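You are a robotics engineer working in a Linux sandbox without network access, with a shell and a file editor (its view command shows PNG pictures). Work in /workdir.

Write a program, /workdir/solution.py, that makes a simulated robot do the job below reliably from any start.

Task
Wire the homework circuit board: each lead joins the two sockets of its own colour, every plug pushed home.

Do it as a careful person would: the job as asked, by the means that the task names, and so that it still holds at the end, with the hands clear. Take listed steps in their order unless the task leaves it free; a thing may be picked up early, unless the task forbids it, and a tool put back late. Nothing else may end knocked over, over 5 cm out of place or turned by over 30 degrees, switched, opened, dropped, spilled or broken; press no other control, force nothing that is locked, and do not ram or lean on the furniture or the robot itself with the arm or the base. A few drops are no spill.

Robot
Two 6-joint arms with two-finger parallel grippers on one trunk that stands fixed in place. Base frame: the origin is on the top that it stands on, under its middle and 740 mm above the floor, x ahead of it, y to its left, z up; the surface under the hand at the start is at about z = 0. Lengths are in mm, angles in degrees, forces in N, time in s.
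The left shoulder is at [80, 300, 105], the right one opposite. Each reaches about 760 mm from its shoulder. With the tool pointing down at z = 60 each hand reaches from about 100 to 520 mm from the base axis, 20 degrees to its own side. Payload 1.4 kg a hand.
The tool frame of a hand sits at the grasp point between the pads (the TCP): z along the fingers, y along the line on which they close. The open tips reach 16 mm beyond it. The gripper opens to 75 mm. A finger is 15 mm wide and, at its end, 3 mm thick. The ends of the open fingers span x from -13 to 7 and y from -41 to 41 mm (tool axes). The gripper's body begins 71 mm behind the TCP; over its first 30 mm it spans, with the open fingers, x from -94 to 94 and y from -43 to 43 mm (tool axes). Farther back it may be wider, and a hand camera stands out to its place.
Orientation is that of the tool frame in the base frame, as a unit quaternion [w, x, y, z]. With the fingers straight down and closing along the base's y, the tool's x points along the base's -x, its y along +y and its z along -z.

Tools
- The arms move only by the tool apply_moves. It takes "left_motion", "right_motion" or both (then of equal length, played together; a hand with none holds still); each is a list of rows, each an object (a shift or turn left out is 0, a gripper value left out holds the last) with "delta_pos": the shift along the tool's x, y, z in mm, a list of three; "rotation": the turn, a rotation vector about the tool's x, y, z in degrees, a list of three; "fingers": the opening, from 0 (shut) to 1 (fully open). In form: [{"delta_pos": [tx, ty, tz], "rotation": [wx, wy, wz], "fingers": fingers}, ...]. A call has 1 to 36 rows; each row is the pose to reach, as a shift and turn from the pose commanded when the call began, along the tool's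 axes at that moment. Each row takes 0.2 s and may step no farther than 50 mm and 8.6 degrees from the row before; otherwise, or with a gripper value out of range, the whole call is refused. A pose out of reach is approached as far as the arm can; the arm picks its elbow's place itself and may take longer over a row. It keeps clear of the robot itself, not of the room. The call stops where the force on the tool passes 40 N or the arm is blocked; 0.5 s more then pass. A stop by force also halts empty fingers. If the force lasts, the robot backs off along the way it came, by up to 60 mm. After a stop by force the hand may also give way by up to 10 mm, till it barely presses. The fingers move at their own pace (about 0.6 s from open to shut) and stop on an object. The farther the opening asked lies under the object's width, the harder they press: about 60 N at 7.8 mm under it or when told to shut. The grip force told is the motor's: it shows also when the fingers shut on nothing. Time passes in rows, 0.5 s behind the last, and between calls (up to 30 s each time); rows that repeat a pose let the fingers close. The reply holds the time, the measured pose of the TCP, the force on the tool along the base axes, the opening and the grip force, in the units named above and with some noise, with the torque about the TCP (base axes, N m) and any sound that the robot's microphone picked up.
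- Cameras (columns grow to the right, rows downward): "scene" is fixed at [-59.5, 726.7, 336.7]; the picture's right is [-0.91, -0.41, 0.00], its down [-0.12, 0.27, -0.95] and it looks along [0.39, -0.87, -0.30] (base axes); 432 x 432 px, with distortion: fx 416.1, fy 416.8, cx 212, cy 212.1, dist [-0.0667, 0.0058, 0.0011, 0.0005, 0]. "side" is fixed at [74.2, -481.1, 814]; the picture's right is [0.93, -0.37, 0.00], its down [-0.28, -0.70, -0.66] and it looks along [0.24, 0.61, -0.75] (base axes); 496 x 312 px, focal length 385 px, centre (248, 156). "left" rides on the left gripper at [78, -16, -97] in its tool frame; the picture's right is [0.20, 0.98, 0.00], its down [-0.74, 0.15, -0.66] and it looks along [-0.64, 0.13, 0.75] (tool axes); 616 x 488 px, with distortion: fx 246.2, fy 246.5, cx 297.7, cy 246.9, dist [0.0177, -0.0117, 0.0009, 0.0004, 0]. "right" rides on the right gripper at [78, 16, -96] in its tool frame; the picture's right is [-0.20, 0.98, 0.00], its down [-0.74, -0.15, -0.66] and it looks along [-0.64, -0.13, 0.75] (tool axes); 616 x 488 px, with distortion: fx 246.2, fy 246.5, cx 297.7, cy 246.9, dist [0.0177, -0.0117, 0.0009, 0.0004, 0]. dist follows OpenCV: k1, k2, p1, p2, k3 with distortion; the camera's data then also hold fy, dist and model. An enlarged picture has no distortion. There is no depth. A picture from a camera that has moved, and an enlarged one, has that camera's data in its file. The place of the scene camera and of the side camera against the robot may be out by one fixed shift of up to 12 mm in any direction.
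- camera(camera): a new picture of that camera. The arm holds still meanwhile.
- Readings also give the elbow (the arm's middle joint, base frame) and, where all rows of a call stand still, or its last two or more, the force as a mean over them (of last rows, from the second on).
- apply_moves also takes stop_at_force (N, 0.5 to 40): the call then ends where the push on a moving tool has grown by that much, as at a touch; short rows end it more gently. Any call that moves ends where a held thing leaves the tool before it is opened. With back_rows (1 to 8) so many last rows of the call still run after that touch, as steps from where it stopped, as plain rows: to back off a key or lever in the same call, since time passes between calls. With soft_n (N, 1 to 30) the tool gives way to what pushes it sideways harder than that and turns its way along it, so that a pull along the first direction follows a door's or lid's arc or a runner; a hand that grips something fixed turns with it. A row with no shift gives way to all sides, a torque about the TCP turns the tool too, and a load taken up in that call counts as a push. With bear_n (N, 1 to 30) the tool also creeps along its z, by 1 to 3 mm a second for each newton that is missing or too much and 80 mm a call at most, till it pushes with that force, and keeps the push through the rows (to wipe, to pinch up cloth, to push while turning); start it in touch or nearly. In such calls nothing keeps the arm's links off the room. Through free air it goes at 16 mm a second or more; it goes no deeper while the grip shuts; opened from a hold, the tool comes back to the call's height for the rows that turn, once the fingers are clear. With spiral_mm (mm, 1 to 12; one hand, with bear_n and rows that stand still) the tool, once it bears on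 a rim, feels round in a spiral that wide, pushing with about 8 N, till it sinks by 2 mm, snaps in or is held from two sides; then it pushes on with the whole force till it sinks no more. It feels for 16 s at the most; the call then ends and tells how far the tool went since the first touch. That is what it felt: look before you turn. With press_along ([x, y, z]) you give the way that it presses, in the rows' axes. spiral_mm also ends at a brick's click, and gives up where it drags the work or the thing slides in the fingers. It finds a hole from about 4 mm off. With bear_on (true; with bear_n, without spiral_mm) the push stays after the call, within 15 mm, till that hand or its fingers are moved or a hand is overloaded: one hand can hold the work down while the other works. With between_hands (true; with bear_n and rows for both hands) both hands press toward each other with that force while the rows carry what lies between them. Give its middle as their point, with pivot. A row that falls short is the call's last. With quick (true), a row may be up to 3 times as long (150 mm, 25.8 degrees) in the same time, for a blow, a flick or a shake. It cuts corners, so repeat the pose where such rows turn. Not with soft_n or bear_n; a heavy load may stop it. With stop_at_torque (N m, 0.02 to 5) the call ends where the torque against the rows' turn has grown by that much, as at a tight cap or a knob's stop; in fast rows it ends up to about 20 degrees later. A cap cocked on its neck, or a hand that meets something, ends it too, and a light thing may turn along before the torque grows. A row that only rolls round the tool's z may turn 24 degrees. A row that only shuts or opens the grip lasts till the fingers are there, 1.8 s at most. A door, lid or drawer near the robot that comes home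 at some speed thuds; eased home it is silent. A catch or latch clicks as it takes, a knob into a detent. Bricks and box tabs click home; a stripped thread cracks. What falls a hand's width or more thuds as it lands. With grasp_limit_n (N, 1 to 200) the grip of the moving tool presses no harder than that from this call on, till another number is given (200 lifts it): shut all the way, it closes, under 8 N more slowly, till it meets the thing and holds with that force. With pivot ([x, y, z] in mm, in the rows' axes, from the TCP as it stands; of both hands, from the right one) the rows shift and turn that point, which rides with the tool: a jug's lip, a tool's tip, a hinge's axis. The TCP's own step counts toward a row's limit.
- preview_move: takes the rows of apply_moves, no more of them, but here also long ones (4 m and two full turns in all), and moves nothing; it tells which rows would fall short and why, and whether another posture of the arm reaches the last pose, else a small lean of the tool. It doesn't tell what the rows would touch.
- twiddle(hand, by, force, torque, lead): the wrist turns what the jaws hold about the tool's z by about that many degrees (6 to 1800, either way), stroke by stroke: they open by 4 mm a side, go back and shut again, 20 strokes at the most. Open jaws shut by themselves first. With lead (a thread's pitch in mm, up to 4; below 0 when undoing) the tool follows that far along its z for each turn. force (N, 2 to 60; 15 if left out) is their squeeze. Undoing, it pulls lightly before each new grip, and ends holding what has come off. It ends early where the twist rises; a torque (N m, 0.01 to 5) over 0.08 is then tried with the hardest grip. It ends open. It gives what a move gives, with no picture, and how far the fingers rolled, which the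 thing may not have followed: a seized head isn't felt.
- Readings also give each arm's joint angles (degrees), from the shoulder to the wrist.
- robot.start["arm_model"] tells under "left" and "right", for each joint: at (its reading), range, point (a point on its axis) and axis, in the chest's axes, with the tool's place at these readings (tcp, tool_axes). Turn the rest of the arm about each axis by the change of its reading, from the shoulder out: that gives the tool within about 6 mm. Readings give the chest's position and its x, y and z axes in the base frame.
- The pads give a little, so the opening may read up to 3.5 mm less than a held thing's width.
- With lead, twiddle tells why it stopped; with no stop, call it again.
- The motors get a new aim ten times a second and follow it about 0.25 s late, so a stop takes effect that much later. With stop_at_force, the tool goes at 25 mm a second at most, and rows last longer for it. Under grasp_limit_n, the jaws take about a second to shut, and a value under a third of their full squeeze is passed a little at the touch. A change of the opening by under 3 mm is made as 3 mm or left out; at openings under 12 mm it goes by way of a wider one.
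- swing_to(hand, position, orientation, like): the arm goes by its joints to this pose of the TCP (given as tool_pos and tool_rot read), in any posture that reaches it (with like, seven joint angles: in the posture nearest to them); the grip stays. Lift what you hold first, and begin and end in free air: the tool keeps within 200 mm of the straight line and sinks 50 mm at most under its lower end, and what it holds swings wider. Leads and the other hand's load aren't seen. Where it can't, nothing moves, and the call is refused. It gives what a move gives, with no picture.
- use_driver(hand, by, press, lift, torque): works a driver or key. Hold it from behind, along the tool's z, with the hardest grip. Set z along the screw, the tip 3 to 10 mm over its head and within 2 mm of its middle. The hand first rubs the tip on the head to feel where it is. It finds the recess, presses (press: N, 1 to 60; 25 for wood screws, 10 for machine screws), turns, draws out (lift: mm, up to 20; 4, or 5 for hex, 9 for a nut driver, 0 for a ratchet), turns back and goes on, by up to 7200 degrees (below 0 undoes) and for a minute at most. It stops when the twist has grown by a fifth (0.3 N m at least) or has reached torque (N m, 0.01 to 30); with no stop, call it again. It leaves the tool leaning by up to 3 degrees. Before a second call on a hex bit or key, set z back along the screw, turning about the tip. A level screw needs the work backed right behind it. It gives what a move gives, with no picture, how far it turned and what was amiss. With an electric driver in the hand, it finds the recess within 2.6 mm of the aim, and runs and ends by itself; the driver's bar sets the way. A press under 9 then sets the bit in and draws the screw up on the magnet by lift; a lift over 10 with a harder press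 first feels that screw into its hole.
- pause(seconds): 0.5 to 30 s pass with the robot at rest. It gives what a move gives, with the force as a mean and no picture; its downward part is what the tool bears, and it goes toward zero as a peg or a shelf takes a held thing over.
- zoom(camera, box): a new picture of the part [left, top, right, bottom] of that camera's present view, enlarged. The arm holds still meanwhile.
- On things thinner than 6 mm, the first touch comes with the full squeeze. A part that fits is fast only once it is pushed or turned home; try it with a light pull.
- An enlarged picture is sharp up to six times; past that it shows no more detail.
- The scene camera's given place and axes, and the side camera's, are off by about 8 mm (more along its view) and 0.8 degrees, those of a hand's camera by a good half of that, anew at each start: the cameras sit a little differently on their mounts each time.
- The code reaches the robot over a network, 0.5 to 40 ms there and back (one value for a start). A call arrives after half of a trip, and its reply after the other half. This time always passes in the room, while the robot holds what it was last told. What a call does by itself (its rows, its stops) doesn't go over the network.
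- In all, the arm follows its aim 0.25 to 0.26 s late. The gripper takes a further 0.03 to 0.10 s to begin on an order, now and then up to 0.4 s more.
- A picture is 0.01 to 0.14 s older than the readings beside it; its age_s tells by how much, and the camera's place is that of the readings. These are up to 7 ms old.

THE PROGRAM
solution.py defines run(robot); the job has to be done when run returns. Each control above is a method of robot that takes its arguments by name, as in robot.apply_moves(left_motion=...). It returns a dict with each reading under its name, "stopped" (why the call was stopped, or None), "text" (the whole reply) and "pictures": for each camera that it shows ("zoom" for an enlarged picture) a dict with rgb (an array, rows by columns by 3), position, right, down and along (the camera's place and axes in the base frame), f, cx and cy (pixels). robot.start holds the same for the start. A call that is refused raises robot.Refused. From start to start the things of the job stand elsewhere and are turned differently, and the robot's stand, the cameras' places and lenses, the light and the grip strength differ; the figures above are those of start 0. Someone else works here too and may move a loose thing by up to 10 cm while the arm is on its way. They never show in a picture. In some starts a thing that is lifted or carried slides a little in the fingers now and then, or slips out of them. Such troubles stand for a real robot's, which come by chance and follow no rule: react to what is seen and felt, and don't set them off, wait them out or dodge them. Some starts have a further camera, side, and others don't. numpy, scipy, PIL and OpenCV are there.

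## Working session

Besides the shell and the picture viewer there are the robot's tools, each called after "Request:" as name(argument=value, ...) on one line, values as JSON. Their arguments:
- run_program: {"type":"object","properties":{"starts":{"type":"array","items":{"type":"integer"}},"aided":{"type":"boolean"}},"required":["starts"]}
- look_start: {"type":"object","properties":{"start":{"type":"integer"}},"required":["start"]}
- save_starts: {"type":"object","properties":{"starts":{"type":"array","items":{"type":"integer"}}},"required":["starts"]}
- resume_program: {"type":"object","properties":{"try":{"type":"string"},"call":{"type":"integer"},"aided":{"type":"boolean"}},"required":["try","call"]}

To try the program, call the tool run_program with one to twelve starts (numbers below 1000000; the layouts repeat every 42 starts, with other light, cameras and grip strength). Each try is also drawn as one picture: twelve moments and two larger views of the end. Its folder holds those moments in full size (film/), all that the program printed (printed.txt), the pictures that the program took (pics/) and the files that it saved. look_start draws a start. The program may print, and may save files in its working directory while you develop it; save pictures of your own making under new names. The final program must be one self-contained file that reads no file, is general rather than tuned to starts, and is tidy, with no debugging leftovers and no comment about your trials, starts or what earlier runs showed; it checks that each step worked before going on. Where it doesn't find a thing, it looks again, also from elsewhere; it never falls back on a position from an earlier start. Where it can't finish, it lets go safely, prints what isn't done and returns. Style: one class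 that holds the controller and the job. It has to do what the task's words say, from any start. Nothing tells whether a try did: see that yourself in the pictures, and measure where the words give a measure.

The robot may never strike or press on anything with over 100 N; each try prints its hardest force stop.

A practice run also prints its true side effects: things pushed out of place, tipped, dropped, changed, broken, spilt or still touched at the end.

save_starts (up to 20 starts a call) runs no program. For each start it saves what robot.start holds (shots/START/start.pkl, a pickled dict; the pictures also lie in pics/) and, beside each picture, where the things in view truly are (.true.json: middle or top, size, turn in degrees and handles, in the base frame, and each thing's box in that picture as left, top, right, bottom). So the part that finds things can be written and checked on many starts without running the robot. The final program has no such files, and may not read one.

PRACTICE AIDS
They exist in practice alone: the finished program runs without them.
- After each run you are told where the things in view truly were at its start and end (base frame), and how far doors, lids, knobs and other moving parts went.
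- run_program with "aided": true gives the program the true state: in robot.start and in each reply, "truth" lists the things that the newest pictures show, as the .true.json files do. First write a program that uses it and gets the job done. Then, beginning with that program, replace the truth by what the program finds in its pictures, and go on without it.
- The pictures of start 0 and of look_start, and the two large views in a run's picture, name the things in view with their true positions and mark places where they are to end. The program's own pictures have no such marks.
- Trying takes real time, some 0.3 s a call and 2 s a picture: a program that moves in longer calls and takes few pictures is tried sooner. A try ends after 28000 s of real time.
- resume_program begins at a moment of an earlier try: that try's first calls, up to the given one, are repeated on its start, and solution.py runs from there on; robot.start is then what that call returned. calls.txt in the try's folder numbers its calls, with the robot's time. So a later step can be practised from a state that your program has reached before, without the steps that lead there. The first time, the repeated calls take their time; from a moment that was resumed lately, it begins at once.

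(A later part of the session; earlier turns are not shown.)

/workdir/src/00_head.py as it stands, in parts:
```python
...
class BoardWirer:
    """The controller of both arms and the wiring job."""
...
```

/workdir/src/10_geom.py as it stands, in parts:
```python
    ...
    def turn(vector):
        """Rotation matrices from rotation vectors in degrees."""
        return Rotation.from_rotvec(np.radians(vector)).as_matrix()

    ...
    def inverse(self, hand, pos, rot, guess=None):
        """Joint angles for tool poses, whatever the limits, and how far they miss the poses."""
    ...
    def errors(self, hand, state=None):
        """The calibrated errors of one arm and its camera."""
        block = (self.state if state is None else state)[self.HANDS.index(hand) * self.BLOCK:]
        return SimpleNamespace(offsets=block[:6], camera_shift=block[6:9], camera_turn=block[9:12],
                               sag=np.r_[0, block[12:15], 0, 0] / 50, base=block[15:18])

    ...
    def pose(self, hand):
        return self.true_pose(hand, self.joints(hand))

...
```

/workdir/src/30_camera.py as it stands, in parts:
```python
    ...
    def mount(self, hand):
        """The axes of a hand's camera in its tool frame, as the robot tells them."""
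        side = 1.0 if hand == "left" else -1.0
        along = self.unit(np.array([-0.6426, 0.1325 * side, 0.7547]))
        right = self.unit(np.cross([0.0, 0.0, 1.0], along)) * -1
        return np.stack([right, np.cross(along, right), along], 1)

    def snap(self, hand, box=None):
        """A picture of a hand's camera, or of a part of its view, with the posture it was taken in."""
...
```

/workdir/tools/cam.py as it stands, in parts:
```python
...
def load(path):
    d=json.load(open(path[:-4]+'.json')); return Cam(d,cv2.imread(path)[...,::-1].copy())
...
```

```bash
cd /workdir && ls -la . src tools runs && wc -l src/* && cat src/00_head.py src/10_geom.py
```

```text
.:
total 76
drwxr-xr-x  9 agent agent  4096 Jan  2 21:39 .
drwxr-xr-x 22 root  root   4096 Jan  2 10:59 ..
-rw-r--r--  1 agent agent 34980 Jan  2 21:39 job.py
drwxr-xr-x  2 agent agent  4096 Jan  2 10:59 pics
drwxr-xr-x 10 agent agent  4096 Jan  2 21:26 runs
drwxr-xr-x 32 agent agent  4096 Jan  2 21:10 shots
-rw-r--r--  1 agent agent  1491 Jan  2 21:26 solution.py
drwxr-xr-x  2 agent agent  4096 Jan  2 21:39 src
drwxr-xr-x  3 agent agent  4096 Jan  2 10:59 start0
drwxr-xr-x  3 agent agent  4096 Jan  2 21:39 tools
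drwxr-xr-x  2 agent agent  4096 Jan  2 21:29 viz

runs:
total 40
drwxr-xr-x 10 agent agent 4096 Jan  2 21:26 .
drwxr-xr-x  9 agent agent 4096 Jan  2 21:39 ..
drwxr-xr-x  4 agent agent 4096 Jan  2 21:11 003_start0
drwxr-xr-x  4 agent agent 4096 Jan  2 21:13 004_start0
drwxr-xr-x  4 agent agent 4096 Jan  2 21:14 005_start0
drwxr-xr-x  4 agent agent 4096 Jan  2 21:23 006_start0
drwxr-xr-x  4 agent agent 4096 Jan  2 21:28 007_start0
drwxr-xr-x  4 agent agent 4096 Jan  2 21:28 007_start1
drwxr-xr-x  4 agent agent 4096 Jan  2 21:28 007_start2
drwxr-xr-x  4 agent agent 4096 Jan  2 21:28 007_start3

src:
total 52
drwxr-xr-x 2 agent agent  4096 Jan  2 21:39 .
drwxr-xr-x 9 agent agent  4096 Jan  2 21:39 ..
-rw-r--r-- 1 agent agent  2527 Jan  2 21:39 00_head.py
-rw-r--r-- 1 agent agent  6778 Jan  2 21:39 10_geom.py
-rw-r--r-- 1 agent agent  8937 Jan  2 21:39 20_motion.py
-rw-r--r-- 1 agent agent  3696 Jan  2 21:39 30_camera.py
-rw-r--r-- 1 agent agent 13042 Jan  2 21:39 40_panel.py

tools:
total 44
drwxr-xr-x 3 agent agent 4096 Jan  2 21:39 .
drwxr-xr-x 9 agent agent 4096 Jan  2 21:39 ..
drwxr-xr-x 2 agent agent 4096 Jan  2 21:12 __pycache__
-rw-r--r-- 1 agent agent 5023 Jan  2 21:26 board.py
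-rwxr-xr-x 1 agent agent   52 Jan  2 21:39 build.sh
-rw-r--r-- 1 agent agent 1253 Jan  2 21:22 cam.py
-rw-r--r-- 1 agent agent 1174 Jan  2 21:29 fitdata.py
-rw-r--r-- 1 agent agent 1741 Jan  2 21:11 kin.py
-rw-r--r-- 1 agent agent  807 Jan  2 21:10 mont.py
-rw-r--r-- 1 agent agent  565 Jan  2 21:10 summ.py
   60 src/00_head.py
  142 src/10_geom.py
  155 src/20_motion.py
   75 src/30_camera.py
  216 src/40_panel.py
  648 total
"""Wires the homework circuit board: every banana plug goes into a socket of its own colour.

The program calibrates both arms against the printed panel, finds the plugs with the hand
cameras, lays awkward ones down afresh, and pushes each one home under visual guidance.

Frames: all planning is done in the true base frame (mm, degrees). The panel frame has its
origin in the middle of the socket row, x into the board, y to the left and z up. A plug is
described by the middle of its barrel and the unit vector toward its pin.
"""
from types import SimpleNamespace

import cv2
import numpy as np
from scipy.spatial.transform import Rotation


class BoardWirer:
    """The controller of both arms and the wiring job."""

    HANDS = ("left", "right")
    JOINTS = [0, 1, 3, 4, 5, 6]          # the six real joints among the seven that are read
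    UP = np.array([0.0, 0.0, 1.0])

    # The panel, from left to right.
    SOCKET_COLOURS = ("yellow", "blue", "red", "black", "red", "yellow", "blue", "black")
    PITCH, DISC_RADIUS, SOCKET_HEIGHT = 41.0, 12.1, 44.0
    FRAME_LINES = (32.2, -37.9)
    SOCKETS = np.outer(3.5 - np.arange(8), [0.0, PITCH, 0.0])
    PAINT = {"yellow": (190, 150, 25), "blue": (50, 90, 165), "red": (170, 35, 35),
             "black": (50, 48, 45), "panel": (175, 172, 160)}

    # A plug along its axis, from the middle of the barrel.
    RADIUS, FRONT, REAR, TIP, BOOT_END = 6.0, 14.0, -14.0, 30.0, -22.0
    CORD_LENGTH = 400.0

    # The hand, in tool axes.
    FINGER_CORNER = np.array([6.0, 0.0, 16.0])   # the fingertip's corner on the camera's side
    FULL_OPENING = 75.0
    CAMERA_PLACE = {"left": (77.6, -16.3, -97.6), "right": (77.6, 16.3, -97.0)}

    # Layout of the calibration state: one block for each hand, then the panel's x, y, z, yaw.
    BLOCK = 18
    SPREAD = [2.5] * 6 + [5.0] * 3 + [0.5] * 3 + [0.4] * 3 + [1.0] * 3
    MID_POSTURE = np.array([0.0, 10.0, 100.0, 55.0, 90.0, 0.0])

    class Trouble(Exception):
        """A step did not work out."""

    def __init__(self, robot):
        self.robot = robot
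        self.reading = robot.start
        self.chains = {hand: self.build_chain(hand) for hand in self.HANDS}
        self.state = np.r_[np.zeros(2 * self.BLOCK), 400.0, 100.0, self.SOCKET_HEIGHT, 0.0]
        self.cov = np.diag(np.r_[self.SPREAD, self.SPREAD, 200.0, 200.0, 1.0, 30.0] ** 2)
        self.outline = self.panel_outline()
        self.hull = self.hand_hull()
        self.board_known = False
        self.seated = set()
        self.plugs = []

    # ------------------------------------------------------------------ geometry

    @staticmethod
    def turn(vector):
        """Rotation matrices from rotation vectors in degrees."""
        return Rotation.from_rotvec(np.radians(vector)).as_matrix()

    @staticmethod
    def turn_vector(matrix):
        return np.degrees(Rotation.from_matrix(matrix).as_rotvec())

    @staticmethod
    def unit(vector):
        return vector / (np.linalg.norm(vector, axis=-1, keepdims=True) + 1e-12)

    @staticmethod
    def bearing(vector):
        return np.degrees(np.arctan2(vector[..., 1], vector[..., 0]))

    @staticmethod
    def towards(bearing):
        angle = np.radians(bearing)
        return np.stack([np.cos(angle), np.sin(angle), 0 * angle], -1)

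    @staticmethod
    def wrap(angle):
        return (angle + 180.0) % 360.0 - 180.0

    @classmethod
    def attitude(cls, heading, tilt):
        """Tool axes with the camera looking along the heading and the fingers leaning that way."""
        return cls.turn([0, 0, heading]) @ cls.turn([0, -tilt, 0]) @ np.diag([-1.0, 1.0, -1.0])

    @classmethod
    def align(cls, start, goal):
        """The least rotation that takes one unit vector to another."""
        normal = np.cross(start, goal)
        return cls.turn(cls.unit(normal) * np.degrees(np.arctan2(np.linalg.norm(normal), start @ goal)))

    @staticmethod
    def jacobian(function, at, step=1e-3):
        value = function(at)
        return value, np.stack([(function(at + step * e) - value) / step for e in np.eye(len(at))], -1)

    # ------------------------------------------------------------------ arm model

    def build_chain(self, hand):
        model = self.robot.start["arm_model"][hand]
        chest = np.array(self.robot.start["chest position"])
        axes = self.unit(np.array(model["axis"])[self.JOINTS])
        skews = np.array([np.cross(np.eye(3), axis) for axis in axes])
        return SimpleNamespace(
            at=np.array(model["at"])[self.JOINTS], limits=np.array(model["range"])[self.JOINTS],
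            points=np.array(model["point"])[self.JOINTS] + chest, axes=axes, skews=skews,
            squares=skews @ skews, tcp=np.array(model["tcp"]) + chest,
            tool=Rotation.from_matrix(np.array(model["tool_axes"]).T).as_matrix())

    def forward(self, hand, joints, links=False):
        """Tool poses for joint angles of shape (..., 6); with links, also the joints' places and axes."""
        chain = self.chains[hand]
        angles = np.radians(joints - chain.at)[..., None, None]
        turns = np.eye(3) + np.sin(angles) * chain.skews + (1 - np.cos(angles)) * chain.squares
        rot, shift, places, axes = np.eye(3), np.zeros(np.shape(joints)[:-1] + (3,)), [], []
        for i, point in enumerate(chain.points):
            places.append(rot @ point + shift)
            rot = rot @ turns[..., i, :, :]
            shift = places[-1] - rot @ point
            axes.append(rot @ chain.axes[i])
        pose = rot @ chain.tcp + shift, rot @ chain.tool
        return pose + (np.stack(places, -2), np.stack(axes, -2)) if links else pose

    def inverse(self, hand, pos, rot, guess=None):
        """Joint angles for tool poses, whatever the limits, and how far they miss the poses."""
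        chain = self.chains[hand]
        pos, rot = np.asarray(pos, float), np.asarray(rot, float)
        if guess is None:
            swing = self.bearing(pos + rot @ [-44.0, 0.0, -166.0] - chain.points[0])
            heading = self.bearing(rot[..., 1]) - 90.0
            guess = self.MID_POSTURE + np.zeros(pos.shape[:-1] + (6,))
            guess[..., 0] = swing * np.sign(chain.axes[0, 2])
            guess[..., 5] = self.wrap(heading - swing) * np.sign(chain.axes[5, 2])
        joints = np.array(guess, float)
        for _ in range(25):
            now, axes_now, places, axes = self.forward(hand, joints, links=True)
            twist = Rotation.from_matrix(rot @ np.swapaxes(axes_now, -1, -2)).as_rotvec()
            error = np.concatenate([pos - now, 200 * twist], -1)
            miss = np.linalg.norm(error, axis=-1)
            if miss.max() < 0.005:
                break
            jac = np.concatenate([np.cross(axes, now[..., None, :] - places), 200 * axes], -1)
            step = np.linalg.solve(jac @ np.swapaxes(jac, -1, -2) + 30 * np.eye(6), jac @ error[..., None])
            step = np.degrees(step[..., 0])
            joints += step / np.maximum(1, np.abs(step).max(-1, keepdims=True) / 25)
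            joints[..., 2] = np.maximum(joints[..., 2], 12.0)
        return joints, miss

    def errors(self, hand, state=None):
        """The calibrated errors of one arm and its camera."""
        block = (self.state if state is None else state)[self.HANDS.index(hand) * self.BLOCK:]
        return SimpleNamespace(offsets=block[:6], camera_shift=block[6:9], camera_turn=block[9:12],
                               sag=np.r_[0, block[12:15], 0, 0] / 50, base=block[15:18])

    def true_pose(self, hand, joints, state=None):
        """Where the tool truly is at these joint readings."""
        error = self.errors(hand, state)
        pos, rot = self.forward(hand, joints + error.offsets + error.sag * (joints - self.MID_POSTURE))
        return pos + error.base, rot

    def solve(self, hand, pos, rot):
        """Joint readings that truly give these poses, and the least room left to a joint limit."""
        error, limits = self.errors(hand), self.chains[hand].limits
        true, miss = self.inverse(hand, pos - error.base, rot)
        joints = (true - error.offsets + error.sag * self.MID_POSTURE) / (1 + error.sag)
        room = np.minimum(joints - limits[:, 0], limits[:, 1] - joints)
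        room[..., 2] -= 20.0    # an almost straight elbow is as bad as a limit
        return joints, np.where(miss < 0.5, room.min(-1), -90.0)

    def joints(self, hand):
        """The present joint readings, refined by the finer reading of the tool's pose."""
        w, x, y, z = self.reading[hand + "_tool_rot"]
        rough = np.array(self.reading[hand + "_joint angles"])[self.JOINTS]
        rot = Rotation.from_quat([x, y, z, w]).as_matrix()
        return self.inverse(hand, self.reading[hand + "_tool_pos"], rot, rough)[0]

    def pose(self, hand):
        return self.true_pose(hand, self.joints(hand))

    def width(self, hand):
        return self.reading[hand + "_width"]

    def panel(self, state=None):
        """Origin and axes of the panel."""
        state = self.state if state is None else state
        return state[-4:-1], self.turn([0, 0, state[-1]])

    def socket(self, index):
        origin, axes = self.panel()
        return origin + axes @ self.SOCKETS[index]

    def other(self, hand):
        return self.HANDS[1 - self.HANDS.index(hand)]
```

```bash
cd /workdir && cat src/20_motion.py src/30_camera.py
```

```text
    # ------------------------------------------------------------------ clearance

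    @staticmethod
    def hand_hull():
        """Balls round the hand as rows of x, y, z, radius and the side of the finger that carries them."""
        finger = [(3, 1.5, 13, 2), (-3, 1.5, 13, 2), (2, 3, 2, 4), (-15, 3, 2, 4), (0, 5, -12, 6),
                  (-16, 5, -12, 6), (-29, 5, -12, 6), (-3, 9, -28, 9), (-24, 9, -28, 9), (-43, 9, -28, 9),
                  (-8, 13, -47, 14), (-36, 16, -47, 14), (-62, 22, -45, 12), (-82, 30, -55, 12)]
        balls = [(x, side * y, z, r, side) for x, y, z, r in finger for side in (-1, 1)]
        balls += [(x, y, -82, 19, 0) for x in (-12, -44, -76) for y in (-32, 0, 32)]
        balls += [(-44, 0, z, 34, 0) for z in (-120, -165, -205, -240)]
        balls += [(10, 0, -125, 16, 0), (45, 0, -115, 20, 0), (84, -14, -103, 17, 0), (84, 14, -103, 17, 0)]
        return np.array(balls, float)

    def hull_points(self, pos, rot, opening):
        local = self.hull[:, :3] + np.outer(self.hull[:, 4], [0, opening / 2, 0])
        return np.asarray(pos)[..., None, :] + local @ np.swapaxes(rot, -1, -2)

    @staticmethod
    def box_distance(points, low, high):
        outside = np.maximum(np.asarray(low) - points, points - np.asarray(high))
        return np.linalg.norm(np.maximum(outside, 0), axis=-1) + np.minimum(outside.max(-1), 0)

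    def obstacle_distance(self, points):
        """Distance from points to the board, the things on it, the plugs in it and the robot's feet."""
        feet = [((0.0, 0.0), 50.0)] + [(chain.points[0, :2], 45.0) for chain in self.chains.values()]
        gaps = [np.hypot(np.maximum(np.linalg.norm(points[..., :2] - at, axis=-1) - radius, -20),
                         np.maximum(points[..., 2] - 150, 0)) if radius < 50 else
                np.linalg.norm(points[..., :2] - at, axis=-1) - radius for at, radius in feet]
        if self.board_known:
            origin, axes = self.panel()
            local = (points - origin) @ axes
            boxes = [((0, -170, -80), (100, 170, 37)), ((22, -150, 0), (80, 80, 62)), ((25, 98, 0), (75, 150, 81))]
            boxes += [(self.SOCKETS[i] + (-36, -6, -6), self.SOCKETS[i] + (0, 6, 6)) for i in self.seated]
            gaps += [self.box_distance(local, low, high) for low, high in boxes]
        return np.min(gaps, axis=0)

    def clearance(self, pos, rot, opening):
        """Room between the hand at these poses and the fixed obstacles."""
        return (self.obstacle_distance(self.hull_points(pos, rot, opening)) - self.hull[:, 3]).min(-1)

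    def arm_balls(self, hand, joints):
        """Centres and radii of balls round a whole arm."""
        pos, rot, places, _ = self.forward(hand, joints, links=True)
        steps = np.linspace(0, 1, 6)[:, None]
        links = [places[..., i:i + 1, :] * (1 - steps) + places[..., i + 1:i + 2, :] * steps for i in (1, 2)]
        centres = np.concatenate([self.hull_points(pos, rot, 50.0)[..., ::3, :]] + links, -2)
        return centres, np.r_[self.hull[::3, 3] + 12, [45.0] * 12]

    def arm_gap(self, hand, joints):
        """Room between one arm at these joint angles and the other arm where it stands."""
        mine, radii = self.arm_balls(hand, joints)
        theirs, their_radii = self.arm_balls(self.other(hand), self.joints(self.other(hand)))
        gaps = np.linalg.norm(mine[..., None, :] - theirs, axis=-1) - radii[:, None] - their_radii
        return gaps.min((-1, -2))

    # ------------------------------------------------------------------ motion

    def command(self, name, **arguments):
        """Calls a control that replies with readings, and keeps those."""
        try:
            self.reading = getattr(self.robot, name)(**arguments)
        except self.robot.Refused as refusal:
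            raise self.Trouble(f"{name} was refused: {refusal}") from refusal
        return self.reading

    def sample_path(self, hand, route, stride):
        """Joint angles along a route, at most a stride (mm) and a lawful turn apart."""
        path = []
        for start, end in zip(route, route[1:]):
            fine = np.linspace(start, end, 21)
            pos, rot = self.forward(hand, fine)
            shift = np.linalg.norm(np.diff(pos, axis=0), axis=1).max() * 20
            turn = np.linalg.norm(self.turn_vector(rot[1:] @ np.swapaxes(rot[:-1], 1, 2)), axis=1).max() * 20
            count = int(np.ceil(max(shift / stride, turn / min(7.5, stride / 3), 1)))
            path += list(np.linspace(start, end, count + 1)[1:]) + [end]
        return np.array(path[:-1])

    def follow(self, hand, route, stride=35.0, opening=None, **options):
        """Moves through joint-space waypoints, counted from where the arm is read to be."""
        last = self.joints(hand)
        path = self.sample_path(hand, [last] + list(route), stride)
        for first in range(0, len(path), 22):
            chunk = path[first:first + 22]
            origin, axes = self.forward(hand, last)
            pos, rot = self.forward(hand, chunk)
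            rows = [{"delta_pos": shift.tolist(), "rotation": turn.tolist()}
                    for shift, turn in zip((pos - origin) @ axes, self.turn_vector(axes.T @ rot))]
            if opening is not None:
                rows[0]["fingers"] = opening / self.FULL_OPENING
            reply = self.command("apply_moves", **{hand + "_motion": rows}, **options)
            if reply["stopped"]:
                raise self.Trouble(f"the {hand} hand was stopped: {reply['stopped']}")
            last = chunk[-1]

    def move(self, hand, pos, rot, stride=15.0, opening=None):
        """A short, direct move to a true pose."""
        joints, room = self.solve(hand, pos, rot)
        if room < -20:
            raise self.Trouble(f"the {hand} hand cannot reach {np.round(pos)}")
        limits = self.chains[hand].limits
        self.follow(hand, [np.clip(joints, limits[:, 0] + 0.5, limits[:, 1] - 0.5)], stride, opening)

    def shift(self, hand, by, stride=15.0, opening=None):
        pos, rot = self.pose(hand)
        self.move(hand, pos + by, rot, stride, opening)

    def raised(self, hand, joints, height, retreat):
        """A posture like this one, drawn back from the board and at least so high."""
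        pos, rot = self.true_pose(hand, joints)
        pos = np.r_[pos[:2], max(pos[2], height)] - retreat * self.panel()[1][:, 0]
        limits = self.chains[hand].limits
        lifted, room = self.solve(hand, pos, rot)
        return joints if room < -60 else np.clip(lifted, limits[:, 0] + 2, limits[:, 1] - 2)

    def route_to(self, hand, goal, lowest):
        """Joint-space waypoints that reach a posture clear of everything, or None."""
        start, opening = self.joints(hand), self.width(hand)
        best, best_room = None, -np.inf
        for height in (lowest, 110.0, 150.0, 180.0):
            for back_out, back_in in ((0, 0), (50, 0), (0, 50), (50, 50), (110, 110)):
                route = [self.raised(hand, start, height, back_out), self.raised(hand, goal, height, back_in), goal]
                path = np.vstack([start, self.sample_path(hand, [start] + route, 12.0)])
                pos, rot = self.true_pose(hand, path)
                above = (self.hull_points(pos, rot, opening)[..., 2] - self.hull[:, 3]).min(-1) - 12
                gaps = np.minimum(self.clearance(pos, rot, opening), self.arm_gap(hand, path) + 10)
                # Near its two ends the path need not be clearer than these ends are.
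                ends = [np.linalg.norm(pos - pos[i], axis=1) + 2 * np.abs(path - path[i]).max(1) for i in (0, -1)]
                room = min((gap - np.minimum.reduce([np.full(len(path), wanted), gap[0] - 2 + 0.1 * ends[0],
                                                     gap[-1] - 2 + 0.1 * ends[1]])).min()
                           for gap, wanted in ((gaps, 22.0), (above, 14.0)))
                if room >= 0:
                    return route
                if room > best_room:
                    best, best_room = route, room
        return best if best_room > -10 else None

    def travel(self, hand, pos, rot, lowest=60.0, stride=35.0, opening=None):
        """Goes to a true pose by way of free air."""
        goal, room = self.solve(hand, pos, rot)
        route = self.route_to(hand, goal, lowest) if room > 0 else None
        if route is None:
            raise self.Trouble(f"no free way for the {hand} hand to {np.round(pos)}")
        self.follow(hand, route, stride, opening)

    def set_jaws(self, hand, opening):
        self.command("apply_moves", **{hand + "_motion": [{"fingers": opening / self.FULL_OPENING}] * 2})

    def park(self, hand):
        """Takes a hand out to its own side."""
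        side = 1 if hand == "left" else -1
        pos = np.array([270.0, side * 400.0, 190.0])
        if np.linalg.norm(self.pose(hand)[0] - pos) > 20:
            self.travel(hand, pos, self.attitude(side * 20, 20))

    # ------------------------------------------------------------------ cameras

    def mount(self, hand):
        """The axes of a hand's camera in its tool frame, as the robot tells them."""
        side = 1.0 if hand == "left" else -1.0
        along = self.unit(np.array([-0.6426, 0.1325 * side, 0.7547]))
        right = self.unit(np.cross([0.0, 0.0, 1.0], along)) * -1
        return np.stack([right, np.cross(along, right), along], 1)

    def snap(self, hand, box=None):
        """A picture of a hand's camera, or of a part of its view, with the posture it was taken in."""
        if box is None:
            data = self.robot.camera(camera=hand)["pictures"][hand]
        else:
            data = self.robot.zoom(camera=hand, box=[int(round(edge)) for edge in box])["pictures"]["zoom"]
        axes = Rotation.from_matrix(np.array([data["right"], data["down"], data["along"]]).T).as_matrix()
        rot = axes @ self.mount(hand).T
        pos = np.array(data["position"]) - rot @ self.CAMERA_PLACE[hand]
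        view = SimpleNamespace(
            hand=hand, rgb=np.asarray(data["rgb"]), opening=self.width(hand),
            joints=self.inverse(hand, pos, rot, self.joints(hand))[0],
            lens=np.array([[data["f"], 0, data["cx"]], [0, data.get("fy", data["f"]), data["cy"]], [0, 0, 1.0]]),
            dist=np.array(data.get("dist", np.zeros(5)), float))
        view.log = np.log(view.rgb.astype(np.float32) + 8)
        return self.place_view(view)

    def camera_in_tool(self, hand, state=None):
        error = self.errors(hand, state)
        return self.CAMERA_PLACE[hand] + error.camera_shift, self.turn(error.camera_turn) @ self.mount(hand)

    def camera_pose(self, hand, joints, state=None):
        pos, rot = self.true_pose(hand, joints, state)
        place, axes = self.camera_in_tool(hand, state)
        return pos + rot @ place, rot @ axes

    def place_view(self, view):
        """Gives a view its true pose by the present calibration."""
        view.origin, view.axes = self.camera_pose(view.hand, view.joints)
        view.tool = self.true_pose(view.hand, view.joints)
        return view

    @staticmethod
    def pixels(view, points):
        """Pixels of points given in the camera's frame."""
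        depth = np.maximum(points[..., 2], 1e-3)
        x, y = points[..., 0] / depth, points[..., 1] / depth
        k1, k2, p1, p2, k3 = view.dist
        r2 = np.minimum(x * x + y * y, 3.0)
        gain = 1 + r2 * (k1 + r2 * (k2 + r2 * k3))
        u = x * gain + 2 * p1 * x * y + p2 * (r2 + 2 * x * x)
        v = y * gain + 2 * p2 * x * y + p1 * (r2 + 2 * y * y)
        return np.stack([view.lens[0, 0] * u + view.lens[0, 2], view.lens[1, 1] * v + view.lens[1, 2]], -1)

    def project(self, view, points):
        return self.pixels(view, (points - view.origin) @ view.axes)

    @staticmethod
    def inside(view, pixels, margin=1):
        height, width = view.rgb.shape[:2]
        return ((pixels > margin) & (pixels < (width - 1 - margin, height - 1 - margin))).all(-1)

    @staticmethod
    def sample(image, pixels):
        grid = np.clip(pixels.reshape(-1, pixels.shape[-2], 2), -9, 9000).astype(np.float32)
        values = cv2.remap(image, grid[..., 0], grid[..., 1], cv2.INTER_LINEAR, borderMode=cv2.BORDER_REPLICATE)
        return values.reshape(pixels.shape[:-1] + image.shape[2:])

    @staticmethod
    def tint(log):
        """Redness, blueness and lightness from the logarithms of the colour channels."""
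        return np.stack([log[..., 0] - log[..., 1], log[..., 2] - log[..., 1], 0.7 * log.mean(-1)], -1)

    def paint_tint(self, name):
        return self.tint(np.log(np.array(self.PAINT[name], np.float32) + 8))
```

```bash
cd /workdir && cat src/40_panel.py; cat tools/build.sh; cat solution.py
```

```text
    # ------------------------------------------------------------------ the panel

    def panel_outline(self):
        """Points on the rims of the discs and on the frame lines, with what is expected across them."""
        points, normals, discs = [], [], []
        for index, centre in enumerate(self.SOCKETS):
            for angle in np.arange(24) * np.pi / 12:
                normal = np.array([0, np.cos(angle), np.sin(angle)])
                points.append(centre + self.DISC_RADIUS * normal), normals.append(normal), discs.append(index)
            for across in np.linspace(-14, 14, 5):
                for height in self.FRAME_LINES:
                    points.append(centre + (0, across, height)), normals.append(self.UP), discs.append(-1)
        discs = np.array(discs)
        contrast = [self.paint_tint(name) - self.paint_tint("panel") for name in self.SOCKET_COLOURS]
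        channels = [{"yellow": 2, "blue": 0}.get(name, 1) for name in self.SOCKET_COLOURS]
        return SimpleNamespace(points=np.array(points), normals=np.array(normals), discs=discs,
                               contrast=np.array(contrast + [self.UP])[discs], channel=np.array(channels + [1])[discs])

    def panel_guesses(self, view, distances, yaws):
        """The best places for the row of discs, by matching it on upright planes in front of the camera."""
        step = 4
        across, up = np.meshgrid(np.arange(-168.0, 169.0), np.arange(20.0, -21.0, -1))
        row = np.zeros(across.shape + (3,), np.float32) + self.paint_tint("panel")
        for centre, name in zip(self.SOCKETS, self.SOCKET_COLOURS):
            row[np.hypot(across + centre[1], up) < self.DISC_RADIUS] = self.paint_tint(name)
        row = cv2.GaussianBlur(row, (0, 0), step / 2)[::step, ::step].copy()
        image = cv2.GaussianBlur(self.tint(view.log), (0, 0), 1)
        across, up = np.meshgrid(np.arange(-480, 481, step), np.arange(64, -65, -step))
        plane = np.stack([0 * across, -across, up], -1)
        guesses = []
        for yaw in yaws:
            axes = self.turn([0, 0, yaw])
            for distance in distances:
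                points = np.r_[view.origin[:2], self.SOCKET_HEIGHT] + (plane + (distance, 0, 0)) @ axes.T
                scores = cv2.matchTemplate(self.sample(image, self.project(view, points)), row, cv2.TM_CCOEFF_NORMED)
                _, score, _, (column, line) = cv2.minMaxLoc(scores)
                guesses.append((score, points[line + row.shape[0] // 2, column + row.shape[1] // 2], axes))
        return [guess[1:] for guess in sorted(guesses, key=lambda guess: -guess[0])[:6]]

    def panel_edges(self, view, origin, axes, reach):
        """Seeks each outline point within reach of its place; gives which were found, and their rays."""
        outline, gap = self.outline, 6
        offsets = np.arange(-reach - 2, reach + 2.01, 0.25)
        points = (outline.points[:, None] + offsets[:, None] * outline.normals[:, None]) @ axes.T + origin
        pixels = self.pixels(view, points)
        found = (self.inside(view, pixels) & (points[..., 2] > 20)).all(1)
        logs, rows = self.sample(view.log, pixels), np.arange(len(points))
        grey = logs[rows, :, outline.channel]
        inner, outer = self.tint(logs[:, :-2 * gap]), self.tint(logs[:, 2 * gap:])
        pale = (np.abs(outer[..., 0]) < 0.35) & (np.abs(outer[..., 1] + 0.1) < 0.45)
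        size = np.linalg.norm(outline.contrast, axis=1, keepdims=True)
        along = ((inner - outer) * outline.contrast[:, None]).sum(-1) / size
        right_colour = (along > 0.8 * np.linalg.norm(inner - outer, axis=-1)) & (along > 0.25 * size)
        rise = np.exp(grey[:, gap + 2:2 - gap]) - np.exp(grey[:, gap - 2:-gap - 2])
        before, middle, after = grey[:, :-2 * gap], grey[:, gap:-gap], grey[:, 2 * gap:]
        dark_line = (np.minimum(before, after) - middle > 0.04) & (np.abs(before - after) < 0.25)
        scores = pale * np.where(outline.discs[:, None] >= 0, right_colour * rise,
                                 dark_line * ((before + after) / 2 - middle))
        peak, best = scores.argmax(1), scores.max(1)
        weights = np.maximum(scores - 0.6 * best[:, None], 0) * (np.abs(np.arange(scores.shape[1]) - peak[:, None]) <= gap)
        offset = weights @ offsets[gap:-gap] / (weights.sum(1) + 1e-9)
        found &= (best > 0) & (peak > 0) & (peak < scores.shape[1] - 1)
        return found, (outline.points + offset[:, None] * outline.normals) @ axes.T + origin

    def fit_panel(self, view, origin, axes):
        """Fits the panel's pose in the camera's frame, from a guess in the base frame."""
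        outline, pivot = self.outline, np.array([0.0, 0.0, 150.0])
        origin, axes = (origin - view.origin) @ view.axes, view.axes.T @ axes
        prior = np.diag(np.r_[[15.0] * 3, [3.0] * 3] ** -2)

        def moved(change):
            turn = self.turn(change[3:])
            return turn @ (origin - pivot) + pivot + change[:3], turn @ axes

        def misses(change, rays, chosen):
            centre, frame = moved(change)
            eye, rays, discs = -centre @ frame, rays[chosen] @ frame, outline.discs[chosen]
            hits = eye - rays * eye[0] / rays[:, :1]
            return np.where(discs >= 0, np.linalg.norm(hits - self.SOCKETS[discs], axis=1) - self.DISC_RADIUS,
                            hits[:, 2] - outline.points[chosen, 2])

        change = np.zeros(6)
        for reach in (8.0, 5.0, 3.0, 1.5):
            found, rays = self.panel_edges(view, *moved(change), reach)
            chosen = found & ((outline.discs >= 0) | (reach <= 3))
            if chosen.sum() < 20:
                return None
            for step in range(5):
                miss, jac = self.jacobian(lambda c: misses(c, rays, chosen), change)
                weights = 4 / (1 + (miss / max(0.3, reach / (2 + step))) ** 2) ** 2
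                information = jac.T @ (jac * weights[:, None])
                change -= np.linalg.solve(information + prior, jac.T @ (weights * miss) + prior @ change)
        good = np.flatnonzero(chosen)[np.abs(misses(change, rays, chosen)) < 0.6]
        rims = np.bincount(outline.discs[good] + 1, minlength=9)[1:]
        if (rims >= 10).sum() < 2 or len(good) < max(45, 0.6 * chosen.sum()):
            return None
        centre, frame = moved(change)
        return SimpleNamespace(origin=centre, axes=frame, pivot=pivot, support=len(good), rims=rims,
                               cov=np.linalg.inv(information / 2 + prior))

    def search_panel(self, view):
        """Finds the panel anywhere in a view; three discs must be there, as two colours occur twice."""
        fits = [self.fit_panel(view, *guess)
                for guess in self.panel_guesses(view, 110 * 1.04 ** np.arange(40), range(-42, 43, 6))]
        fits = [fit for fit in fits if fit and (fit.rims >= 10).sum() >= 3]
        return max(fits, key=lambda fit: fit.support, default=None)

    # ------------------------------------------------------------------ calibration

    def absorb(self, mismatch, noise):
        """Updates the calibration and the panel's pose so that a mismatch goes toward zero."""
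        state = self.state
        for _ in range(2):
            miss, jac = self.jacobian(mismatch, state)
            gain = self.cov @ jac.T @ np.linalg.inv(jac @ self.cov @ jac.T + noise)
            state = self.state - gain @ (miss + jac @ (self.state - state))
        self.state, self.cov = state, self.cov - gain @ jac @ self.cov

    def loosen_panel(self, shift, turn):
        """Allows for the board having moved on the table."""
        self.cov[[-4, -3, -1], [-4, -3, -1]] += np.array([shift, shift, turn]) ** 2

    def see_panel(self, view, search=False):
        """Measures the panel in a view and learns from it. Gives the fit, or None if it is not seen."""
        fit = self.fit_panel(view, *self.panel()) if self.board_known else None
        if search and (fit is None or fit.support < 90):
            fit = max(filter(None, [fit, self.search_panel(view)]), key=lambda f: f.support, default=None)
        if fit is None:
            return None

        def mismatch(state):
            eye, eye_axes = self.camera_pose(view.hand, view.joints, state)
            origin, axes = self.panel(state)
            turn = eye_axes.T @ axes @ fit.axes.T
            shift = (origin - eye) @ eye_axes - fit.pivot - turn @ (fit.origin - fit.pivot)
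            return np.r_[shift, self.turn_vector(turn)]

        noise = fit.cov + np.diag(np.r_[[0.8] * 3, [0.25] * 3] ** 2)
        miss, jac = self.jacobian(mismatch, self.state)
        if not self.board_known or miss @ np.linalg.solve(jac @ self.cov @ jac.T + noise, miss) > 30:
            seen = view.origin + view.axes @ fit.origin
            self.state[[-4, -3, -1]] = *seen[:2], self.bearing(view.axes @ fit.axes[:, 0])
            self.loosen_panel(50.0, 10.0)
        self.absorb(mismatch, noise)
        self.board_known = True
        self.place_view(view)
        return fit

    def see_fingertips(self, views):
        """Places the camera against the fingertips: all that stays dark in several views."""
        view = views[0]
        levels = [seen.rgb.max(-1) / np.percentile(seen.rgb.max(-1)[:220], 80) for seen in views]
        steady = np.sort(levels, axis=0)[-2].astype(np.float32)
        corners = self.FINGER_CORNER + np.outer([-1, 1], [0, view.opening / 2 + 1.3, 0])

        def expected(state, points=corners):
            place, axes = self.camera_in_tool(view.hand, state)
            return self.pixels(view, (points - place) @ axes)

        tips, zoom = [], 4
        for (u, v), seed in zip(expected(self.state), expected(self.state, corners * (1, 1.12, 0) - (0, 0, 18))):
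            left, top = int(u) - 55, int(v) - 30
            patch = cv2.resize(steady[top:top + 110, left:left + 110], None, fx=zoom, fy=zoom,
                               interpolation=cv2.INTER_CUBIC)
            level = (np.percentile(patch[:50 * zoom], 3) + np.median(patch[:40 * zoom])) / 2
            dark = cv2.morphologyEx(np.uint8(patch < level), cv2.MORPH_OPEN, np.ones((2 * zoom, 2 * zoom), np.uint8))
            _, labels, stats, _ = cv2.connectedComponentsWithStats(dark)
            rows, columns = np.nonzero(labels == 1 + stats[1:, cv2.CC_STAT_AREA].argmax())
            end = rows < rows.min() + 2 * zoom
            tips.append((left - 0.5 + (columns[end].mean() + 0.5) / zoom, top - 0.5 + rows.min() / zoom))
        tips = np.array(tips)
        miss, jac = self.jacobian(lambda state: (expected(state) - tips).ravel(), self.state)
        noise = np.eye(4) * 0.5 ** 2
        if miss @ np.linalg.solve(jac @ self.cov @ jac.T + noise, miss) > 40:
            return False
        self.absorb(lambda state: (expected(state) - tips).ravel(), noise)
        return True

    def find_board(self, hand):
        """Looks for the board from one high place after another."""
        side = 1 if hand == "left" else -1
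        for x, y, z, heading in ((250, 150, 215, -8), (210, 60, 200, 5), (230, 260, 215, -25), (190, 200, 190, 0)):
            pos = np.array([x, side * y, z], float)
            self.travel(hand, pos, self.attitude(side * heading + (side < 0) * 12, 36), lowest=150.0)
            view = self.snap(hand)
            if self.see_panel(view, search=True):
                return view
        raise self.Trouble("the board is not to be seen")

    def calibrate(self, hand):
        """Views the panel in varied postures to learn the arm's joint offsets and the camera's place."""
        side = 1 if hand == "left" else -1
        views = [self.find_board(hand)]
        # Each stand: distance in front of the panel, place along it, height, heading and tilt.
        stands = [(130, -60, 130, 10, 15), (100, -40, 110, 35, 38), (150, 110, 120, -35, 8),
                  (90, 120, 110, -25, 42), (110, 40, 90, 0, 30), (160, 0, 150, 30, 25)]
        for ahead, along, height, heading, tilt in stands:
            origin, axes = self.panel()
            rot = self.attitude(self.state[-1] + side * heading, tilt)
            for nearer in range(0, 200, 25):
                pos = origin * (1, 1, 0) + axes @ (-ahead, side * (along + nearer), height)
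                if self.solve(hand, pos, rot)[1] > 4 and self.clearance(pos, rot, self.FULL_OPENING) > 25:
                    self.travel(hand, pos, rot)
                    views.append(self.snap(hand))
                    self.see_panel(views[-1], search=len(views) < 4)
                    break
        if len(views) < 3 or not self.see_fingertips(views):
            raise self.Trouble(f"the {hand} camera does not show the fingertips")
        return [self.place_view(view) for view in views]

    def leave_start(self, hand):
        """Rises clear of anything on the table, then draws back."""
        pos, rot = self.pose(hand)
        self.move(hand, np.r_[pos[:2], 142.0], rot @ self.turn([0, -3, 0]), opening=self.FULL_OPENING)
        self.move(hand, np.array([pos[0] - 40, pos[1], 185.0]), self.attitude(0, 12), stride=25.0)

#!/bin/bash
cd /workdir; cat src/[0-9]*.py > job.py
import numpy as np, pickle, os, sys
sys.path.insert(0,'/workdir/tools')
from kin import *
def run(robot):
    log=[]; st=robot.start
    b=[t for t in st['truth'] if 'board' in t['name']][0]
    Rb=rv([0,0,b['yaw']+90]); tb=np.r_[b['centre'][:2],45.]+Rb@[-50,0,0]
    arms={h:Arm(st['arm_model'][h],np.array(st['chest position'])) for h in ('left','right')}
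    rng=np.random.default_rng(1)
    robot.apply_moves(left_motion=[{'delta_pos':[3*k,0,-7*k]} for k in (1,2,3,4)])
    robot.apply_moves(left_motion=[{'delta_pos':[30*k,0,-4*k]} for k in (1,2,3,4)])
    for h in ('left','right'):
        n=0
        while n<16:
            loc=np.array([rng.uniform(-220,-80),rng.uniform(-200,200),rng.uniform(30,120)])
            p=tb+Rb@loc
            yaw=np.degrees(np.arctan2(*(tb-p)[1::-1]))*rng.uniform(0.3,1)+rng.uniform(-30,30); tilt=rng.uniform(5,50)
            R=toolR(yaw,tilt,rng.uniform(-10,10))
            q,e=arms[h].ik(p,R)
            if e>.5 or (q<arms[h].rng[:,0]+6).any() or (q>arms[h].rng[:,1]-6).any(): continue
            if (p+R@[78,0,-97])[0]<130: continue
            try: r=robot.swing_to(hand=h,position=p.tolist(),orientation=R2q(R))
            except robot.Refused as e: print(e); continue
            r=robot.pause(seconds=.5)
            c=robot.camera(camera=h); n+=1
            log.append((h,r,c))
        robot.swing_to(hand=h,position=[230,350 if h=='left' else -330,150],orientation=R2q(toolR(0,10)))
    pickle.dump((st,Rb,tb,log),open('log.pkl','wb'))
```

```bash
cd /workdir && python3 - <<'E'
import re
p='src/00_head.py'; s=open(p).read()
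s=s.replace('''    CAMERA_PLACE = {"left": (77.6, -16.3, -97.6), "right": (77.6, 16.3, -97.0)}\n''','')
s=s.replace('''        self.state = np.r_[''','''        self.mounts = {hand: self.read_mount(hand) for hand in self.HANDS}
        self.state = np.r_[''')
open(p,'w').write(s)
p='src/10_geom.py'; s=open(p).read()
old=s[s.index('    def joints(self, hand):'):s.index('    def pose(self, hand):')]
new='''    def read_pose(self, hand):
        w, x, y, z = self.reading[hand + "_tool_rot"]
        return np.array(self.reading[hand + "_tool_pos"]), Rotation.from_quat([x, y, z, w]).as_matrix()

    def joints(self, hand):
        """The present joint readings, refined by the finer reading of the tool's pose."""
        rough = np.array(self.reading[hand + "_joint angles"])[self.JOINTS]
        return self.inverse(hand, *self.read_pose(hand), rough)[0]

'''
s=s.replace(old,new); open(p,'w').write(s)
p='src/30_camera.py'; s=open(p).read()
old=s[s.index('    def mount(self, hand):'):s.index('    def snap(')]
new='''    @staticmethod
    def told_pose(picture):
        axes = np.array([picture["right"], picture["down"], picture["along"]]).T
        return np.array(picture["position"]), Rotation.from_matrix(axes).as_matrix()

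    def read_mount(self, hand):
        """The place and axes of a hand's camera in its tool frame, as the robot tells them."""
        pos, rot = self.read_pose(hand)
        place, axes = self.told_pose(self.robot.start["pictures"][hand])
        return (place - pos) @ rot, rot.T @ axes

'''
s=s.replace(old,new)
s=s.replace('''        axes = Rotation.from_matrix(np.array([data["right"], data["down"], data["along"]]).T).as_matrix()
        rot = axes @ self.mount(hand).T
        pos = np.array(data["position"]) - rot @ self.CAMERA_PLACE[hand]
''','''        place, axes = self.told_pose(data)
        rot = axes @ self.mounts[hand][1].T
        pos = place - rot @ self.mounts[hand][0]
''')
s=s.replace('''        error = self.errors(hand, state)
        return self.CAMERA_PLACE[hand] + error.camera_shift, self.turn(error.camera_turn) @ self.mount(hand)''','''        error, (place, axes) = self.errors(hand, state), self.mounts[hand]
        return place + error.camera_shift, self.turn(error.camera_turn) @ axes''')
open(p,'w').write(s)
E
tools/build.sh
python3 - <<'E'
import pickle,numpy as np,sys
sys.path.insert(0,'/workdir')
np.set_printoptions(precision=3,suppress=True)
from job import *
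from types import SimpleNamespace
for s in (0,1,2,3,4):
    st=pickle.load(open(f'/workdir/shots/{s}/start.pkl','rb'))
    w=BoardWirer(SimpleNamespace(start=st))
    print(s,[ (w.mounts[h][0], w.mounts[h][1][:,2]) for h in w.HANDS])
print(st.keys()); print({k:v for k,v in st['pictures']['left'].items() if k!='rgb'})
E
cat shots/0/pics/*left.true.json | head -60
```

```text
0 [(array([ 77.482, -16.598, -98.288]), array([-0.643,  0.132,  0.755])), (array([ 78.849,  16.277, -95.525]), array([-0.642, -0.134,  0.755]))]
1 [(array([ 77.442, -16.748, -98.004]), array([-0.643,  0.134,  0.754])), (array([ 79.567,  16.043, -95.54 ]), array([-0.644, -0.134,  0.754]))]
2 [(array([ 77.669, -16.796, -97.75 ]), array([-0.642,  0.135,  0.755])), (array([ 79.208,  16.013, -95.32 ]), array([-0.644, -0.134,  0.753]))]
3 [(array([ 77.44 , -16.547, -97.806]), array([-0.643,  0.133,  0.754])), (array([ 79.14 ,  16.138, -95.59 ]), array([-0.642, -0.134,  0.755]))]
4 [(array([ 77.579, -16.797, -98.102]), array([-0.643,  0.134,  0.754])), (array([ 79.101,  16.334, -95.496]), array([-0.643, -0.135,  0.754]))]
dict_keys(['stopped', 'text', 'time_s', 'left_tool_pos', 'left_tool_rot', 'left_ft_force', 'left_ft_torque', 'left_width', 'left_finger_force', 'left_joint angles', 'left_elbow', 'right_tool_pos', 'right_tool_rot', 'right_ft_force', 'right_ft_torque', 'right_width', 'right_finger_force', 'right_joint angles', 'right_elbow', 'chest position', 'chest axes', 'pictures', 'arm_model'])
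{'position': array([321.5, 280.5, 227.5]), 'right': array([-0.203,  0.979,  0.003]), 'down': array([0.76 , 0.155, 0.632]), 'along': array([ 0.618,  0.131, -0.775]), 'f': 246.2, 'cx': 297.7, 'cy': 246.9, 'fy': 246.5, 'dist': array([ 0.018, -0.012,  0.001,  0.   ,  0.   ]), 'model': 'radial', 'age_s': 0.034}
{"time_s": 0.0, "things": [{"name": "yellow test lead", "centre": [212.0, 104.0, 6.0], "corners": [[212.0, 16.0, 2.0], [242.0, 206.0, 6.0], [200.0, 208.0, 6.0], [177.0, 24.0, 2.0]], "top_z": 11.0}, {"name": "yellow banana plug", "centre": [201.0, 231.0, 6.0], "size": [12.0, 12.0, 52.0], "yaw": -1.0, "tilt": 90, "foot_top_z": [-2.0, 15.0]}, {"name": "yellow banana plug", "centre": [242.0, 230.0, 6.0], "size": [12.0, 12.0, 52.0], "yaw": -1.0, "tilt": 90, "foot_top_z": [-3.0, 15.0]}, {"name": "blue test lead", "centre": [286.0, 86.0, 4.0], "corners": [[290.0, 0.0, 2.0], [312.0, 188.0, 6.0], [271.0, 188.0, 6.0], [256.0, 6.0, 2.0]], "top_z": 8.0, "box": [49, -19, 136, -4]}, {"name": "blue banana plug", "centre": [271.0, 212.0, 6.0], "size": [12.0, 12.0, 52.0], "yaw": 0.0, "tilt": 90, "foot_top_z": [-3.0, 15.0]}, {"name": "blue banana plug", "centre": [312.0, 212.0, 6.0], "size": [12.0, 12.0, 52.0], "yaw": 0.0, "tilt": 90, "foot_top_z": [-2.0, 15.0], "box": [133, -21, 229, 18]}, {"name": "red test lead", "centre": [391.0, -26.0, 4.0], "corners": [[320.0, -87.0, 6.0], [466.0, -10.0, 2.0], [450.0, 22.0, 2.0], [299.0, -51.0, 6.0]], "top_z": 8.0}, {"name": "black test lead", "centre": [352.0, 93.0, 4.0], "corners": [[360.0, 16.0, 2.0], [385.0, 186.0, 6.0], [344.0, 189.0, 6.0], [322.0, 22.0, 5.0]], "top_z": 6.0, "box": [-34, -19, 151, 127]}, {"name": "black banana plug", "centre": [346.0, 212.0, 6.0], "size": [12.0, 12.0, 52.0], "yaw": -3.0, "tilt": 90, "foot_top_z": [-2.0, 15.0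], "box": [142, 48, 226, 83]}, {"name": "black banana plug", "centre": [386.0, 210.0, 6.0], "size": [12.0, 12.0, 52.0], "yaw": -3.0, "tilt": 90, "foot_top_z": [-2.0, 15.0], "box": [149, 116, 222, 144]}, {"name": "homework circuit board", "centre": [520.0, 115.0, 62.0], "size": [340.0, 100.0, 124.0], "yaw": -82.0, "tilt": 0, "foot_top_z": [0.0, 124.0], "box": [-36, 199, 265, 357]}, {"name": "yellow fish t-shirt", "centre": [476.0, 628.0, 32.0], "corners": [[523.0, 530.0, 11.0], [574.0, 684.0, 7.0], [386.0, 708.0, 3.0], [399.0, 576.0, 3.0]], "top_z": 103.0, "own_corners": [[458.0, 619.0, 21.0], [479.0, 613.0, 1.0], [495.0, 688.0, 1.0], [500.0, 523.0, 8.0]], "lies_open": 0.19, "neck": [538.0, 624.0, 1.0], "box": [455, 220, 633, 361]}]}
```

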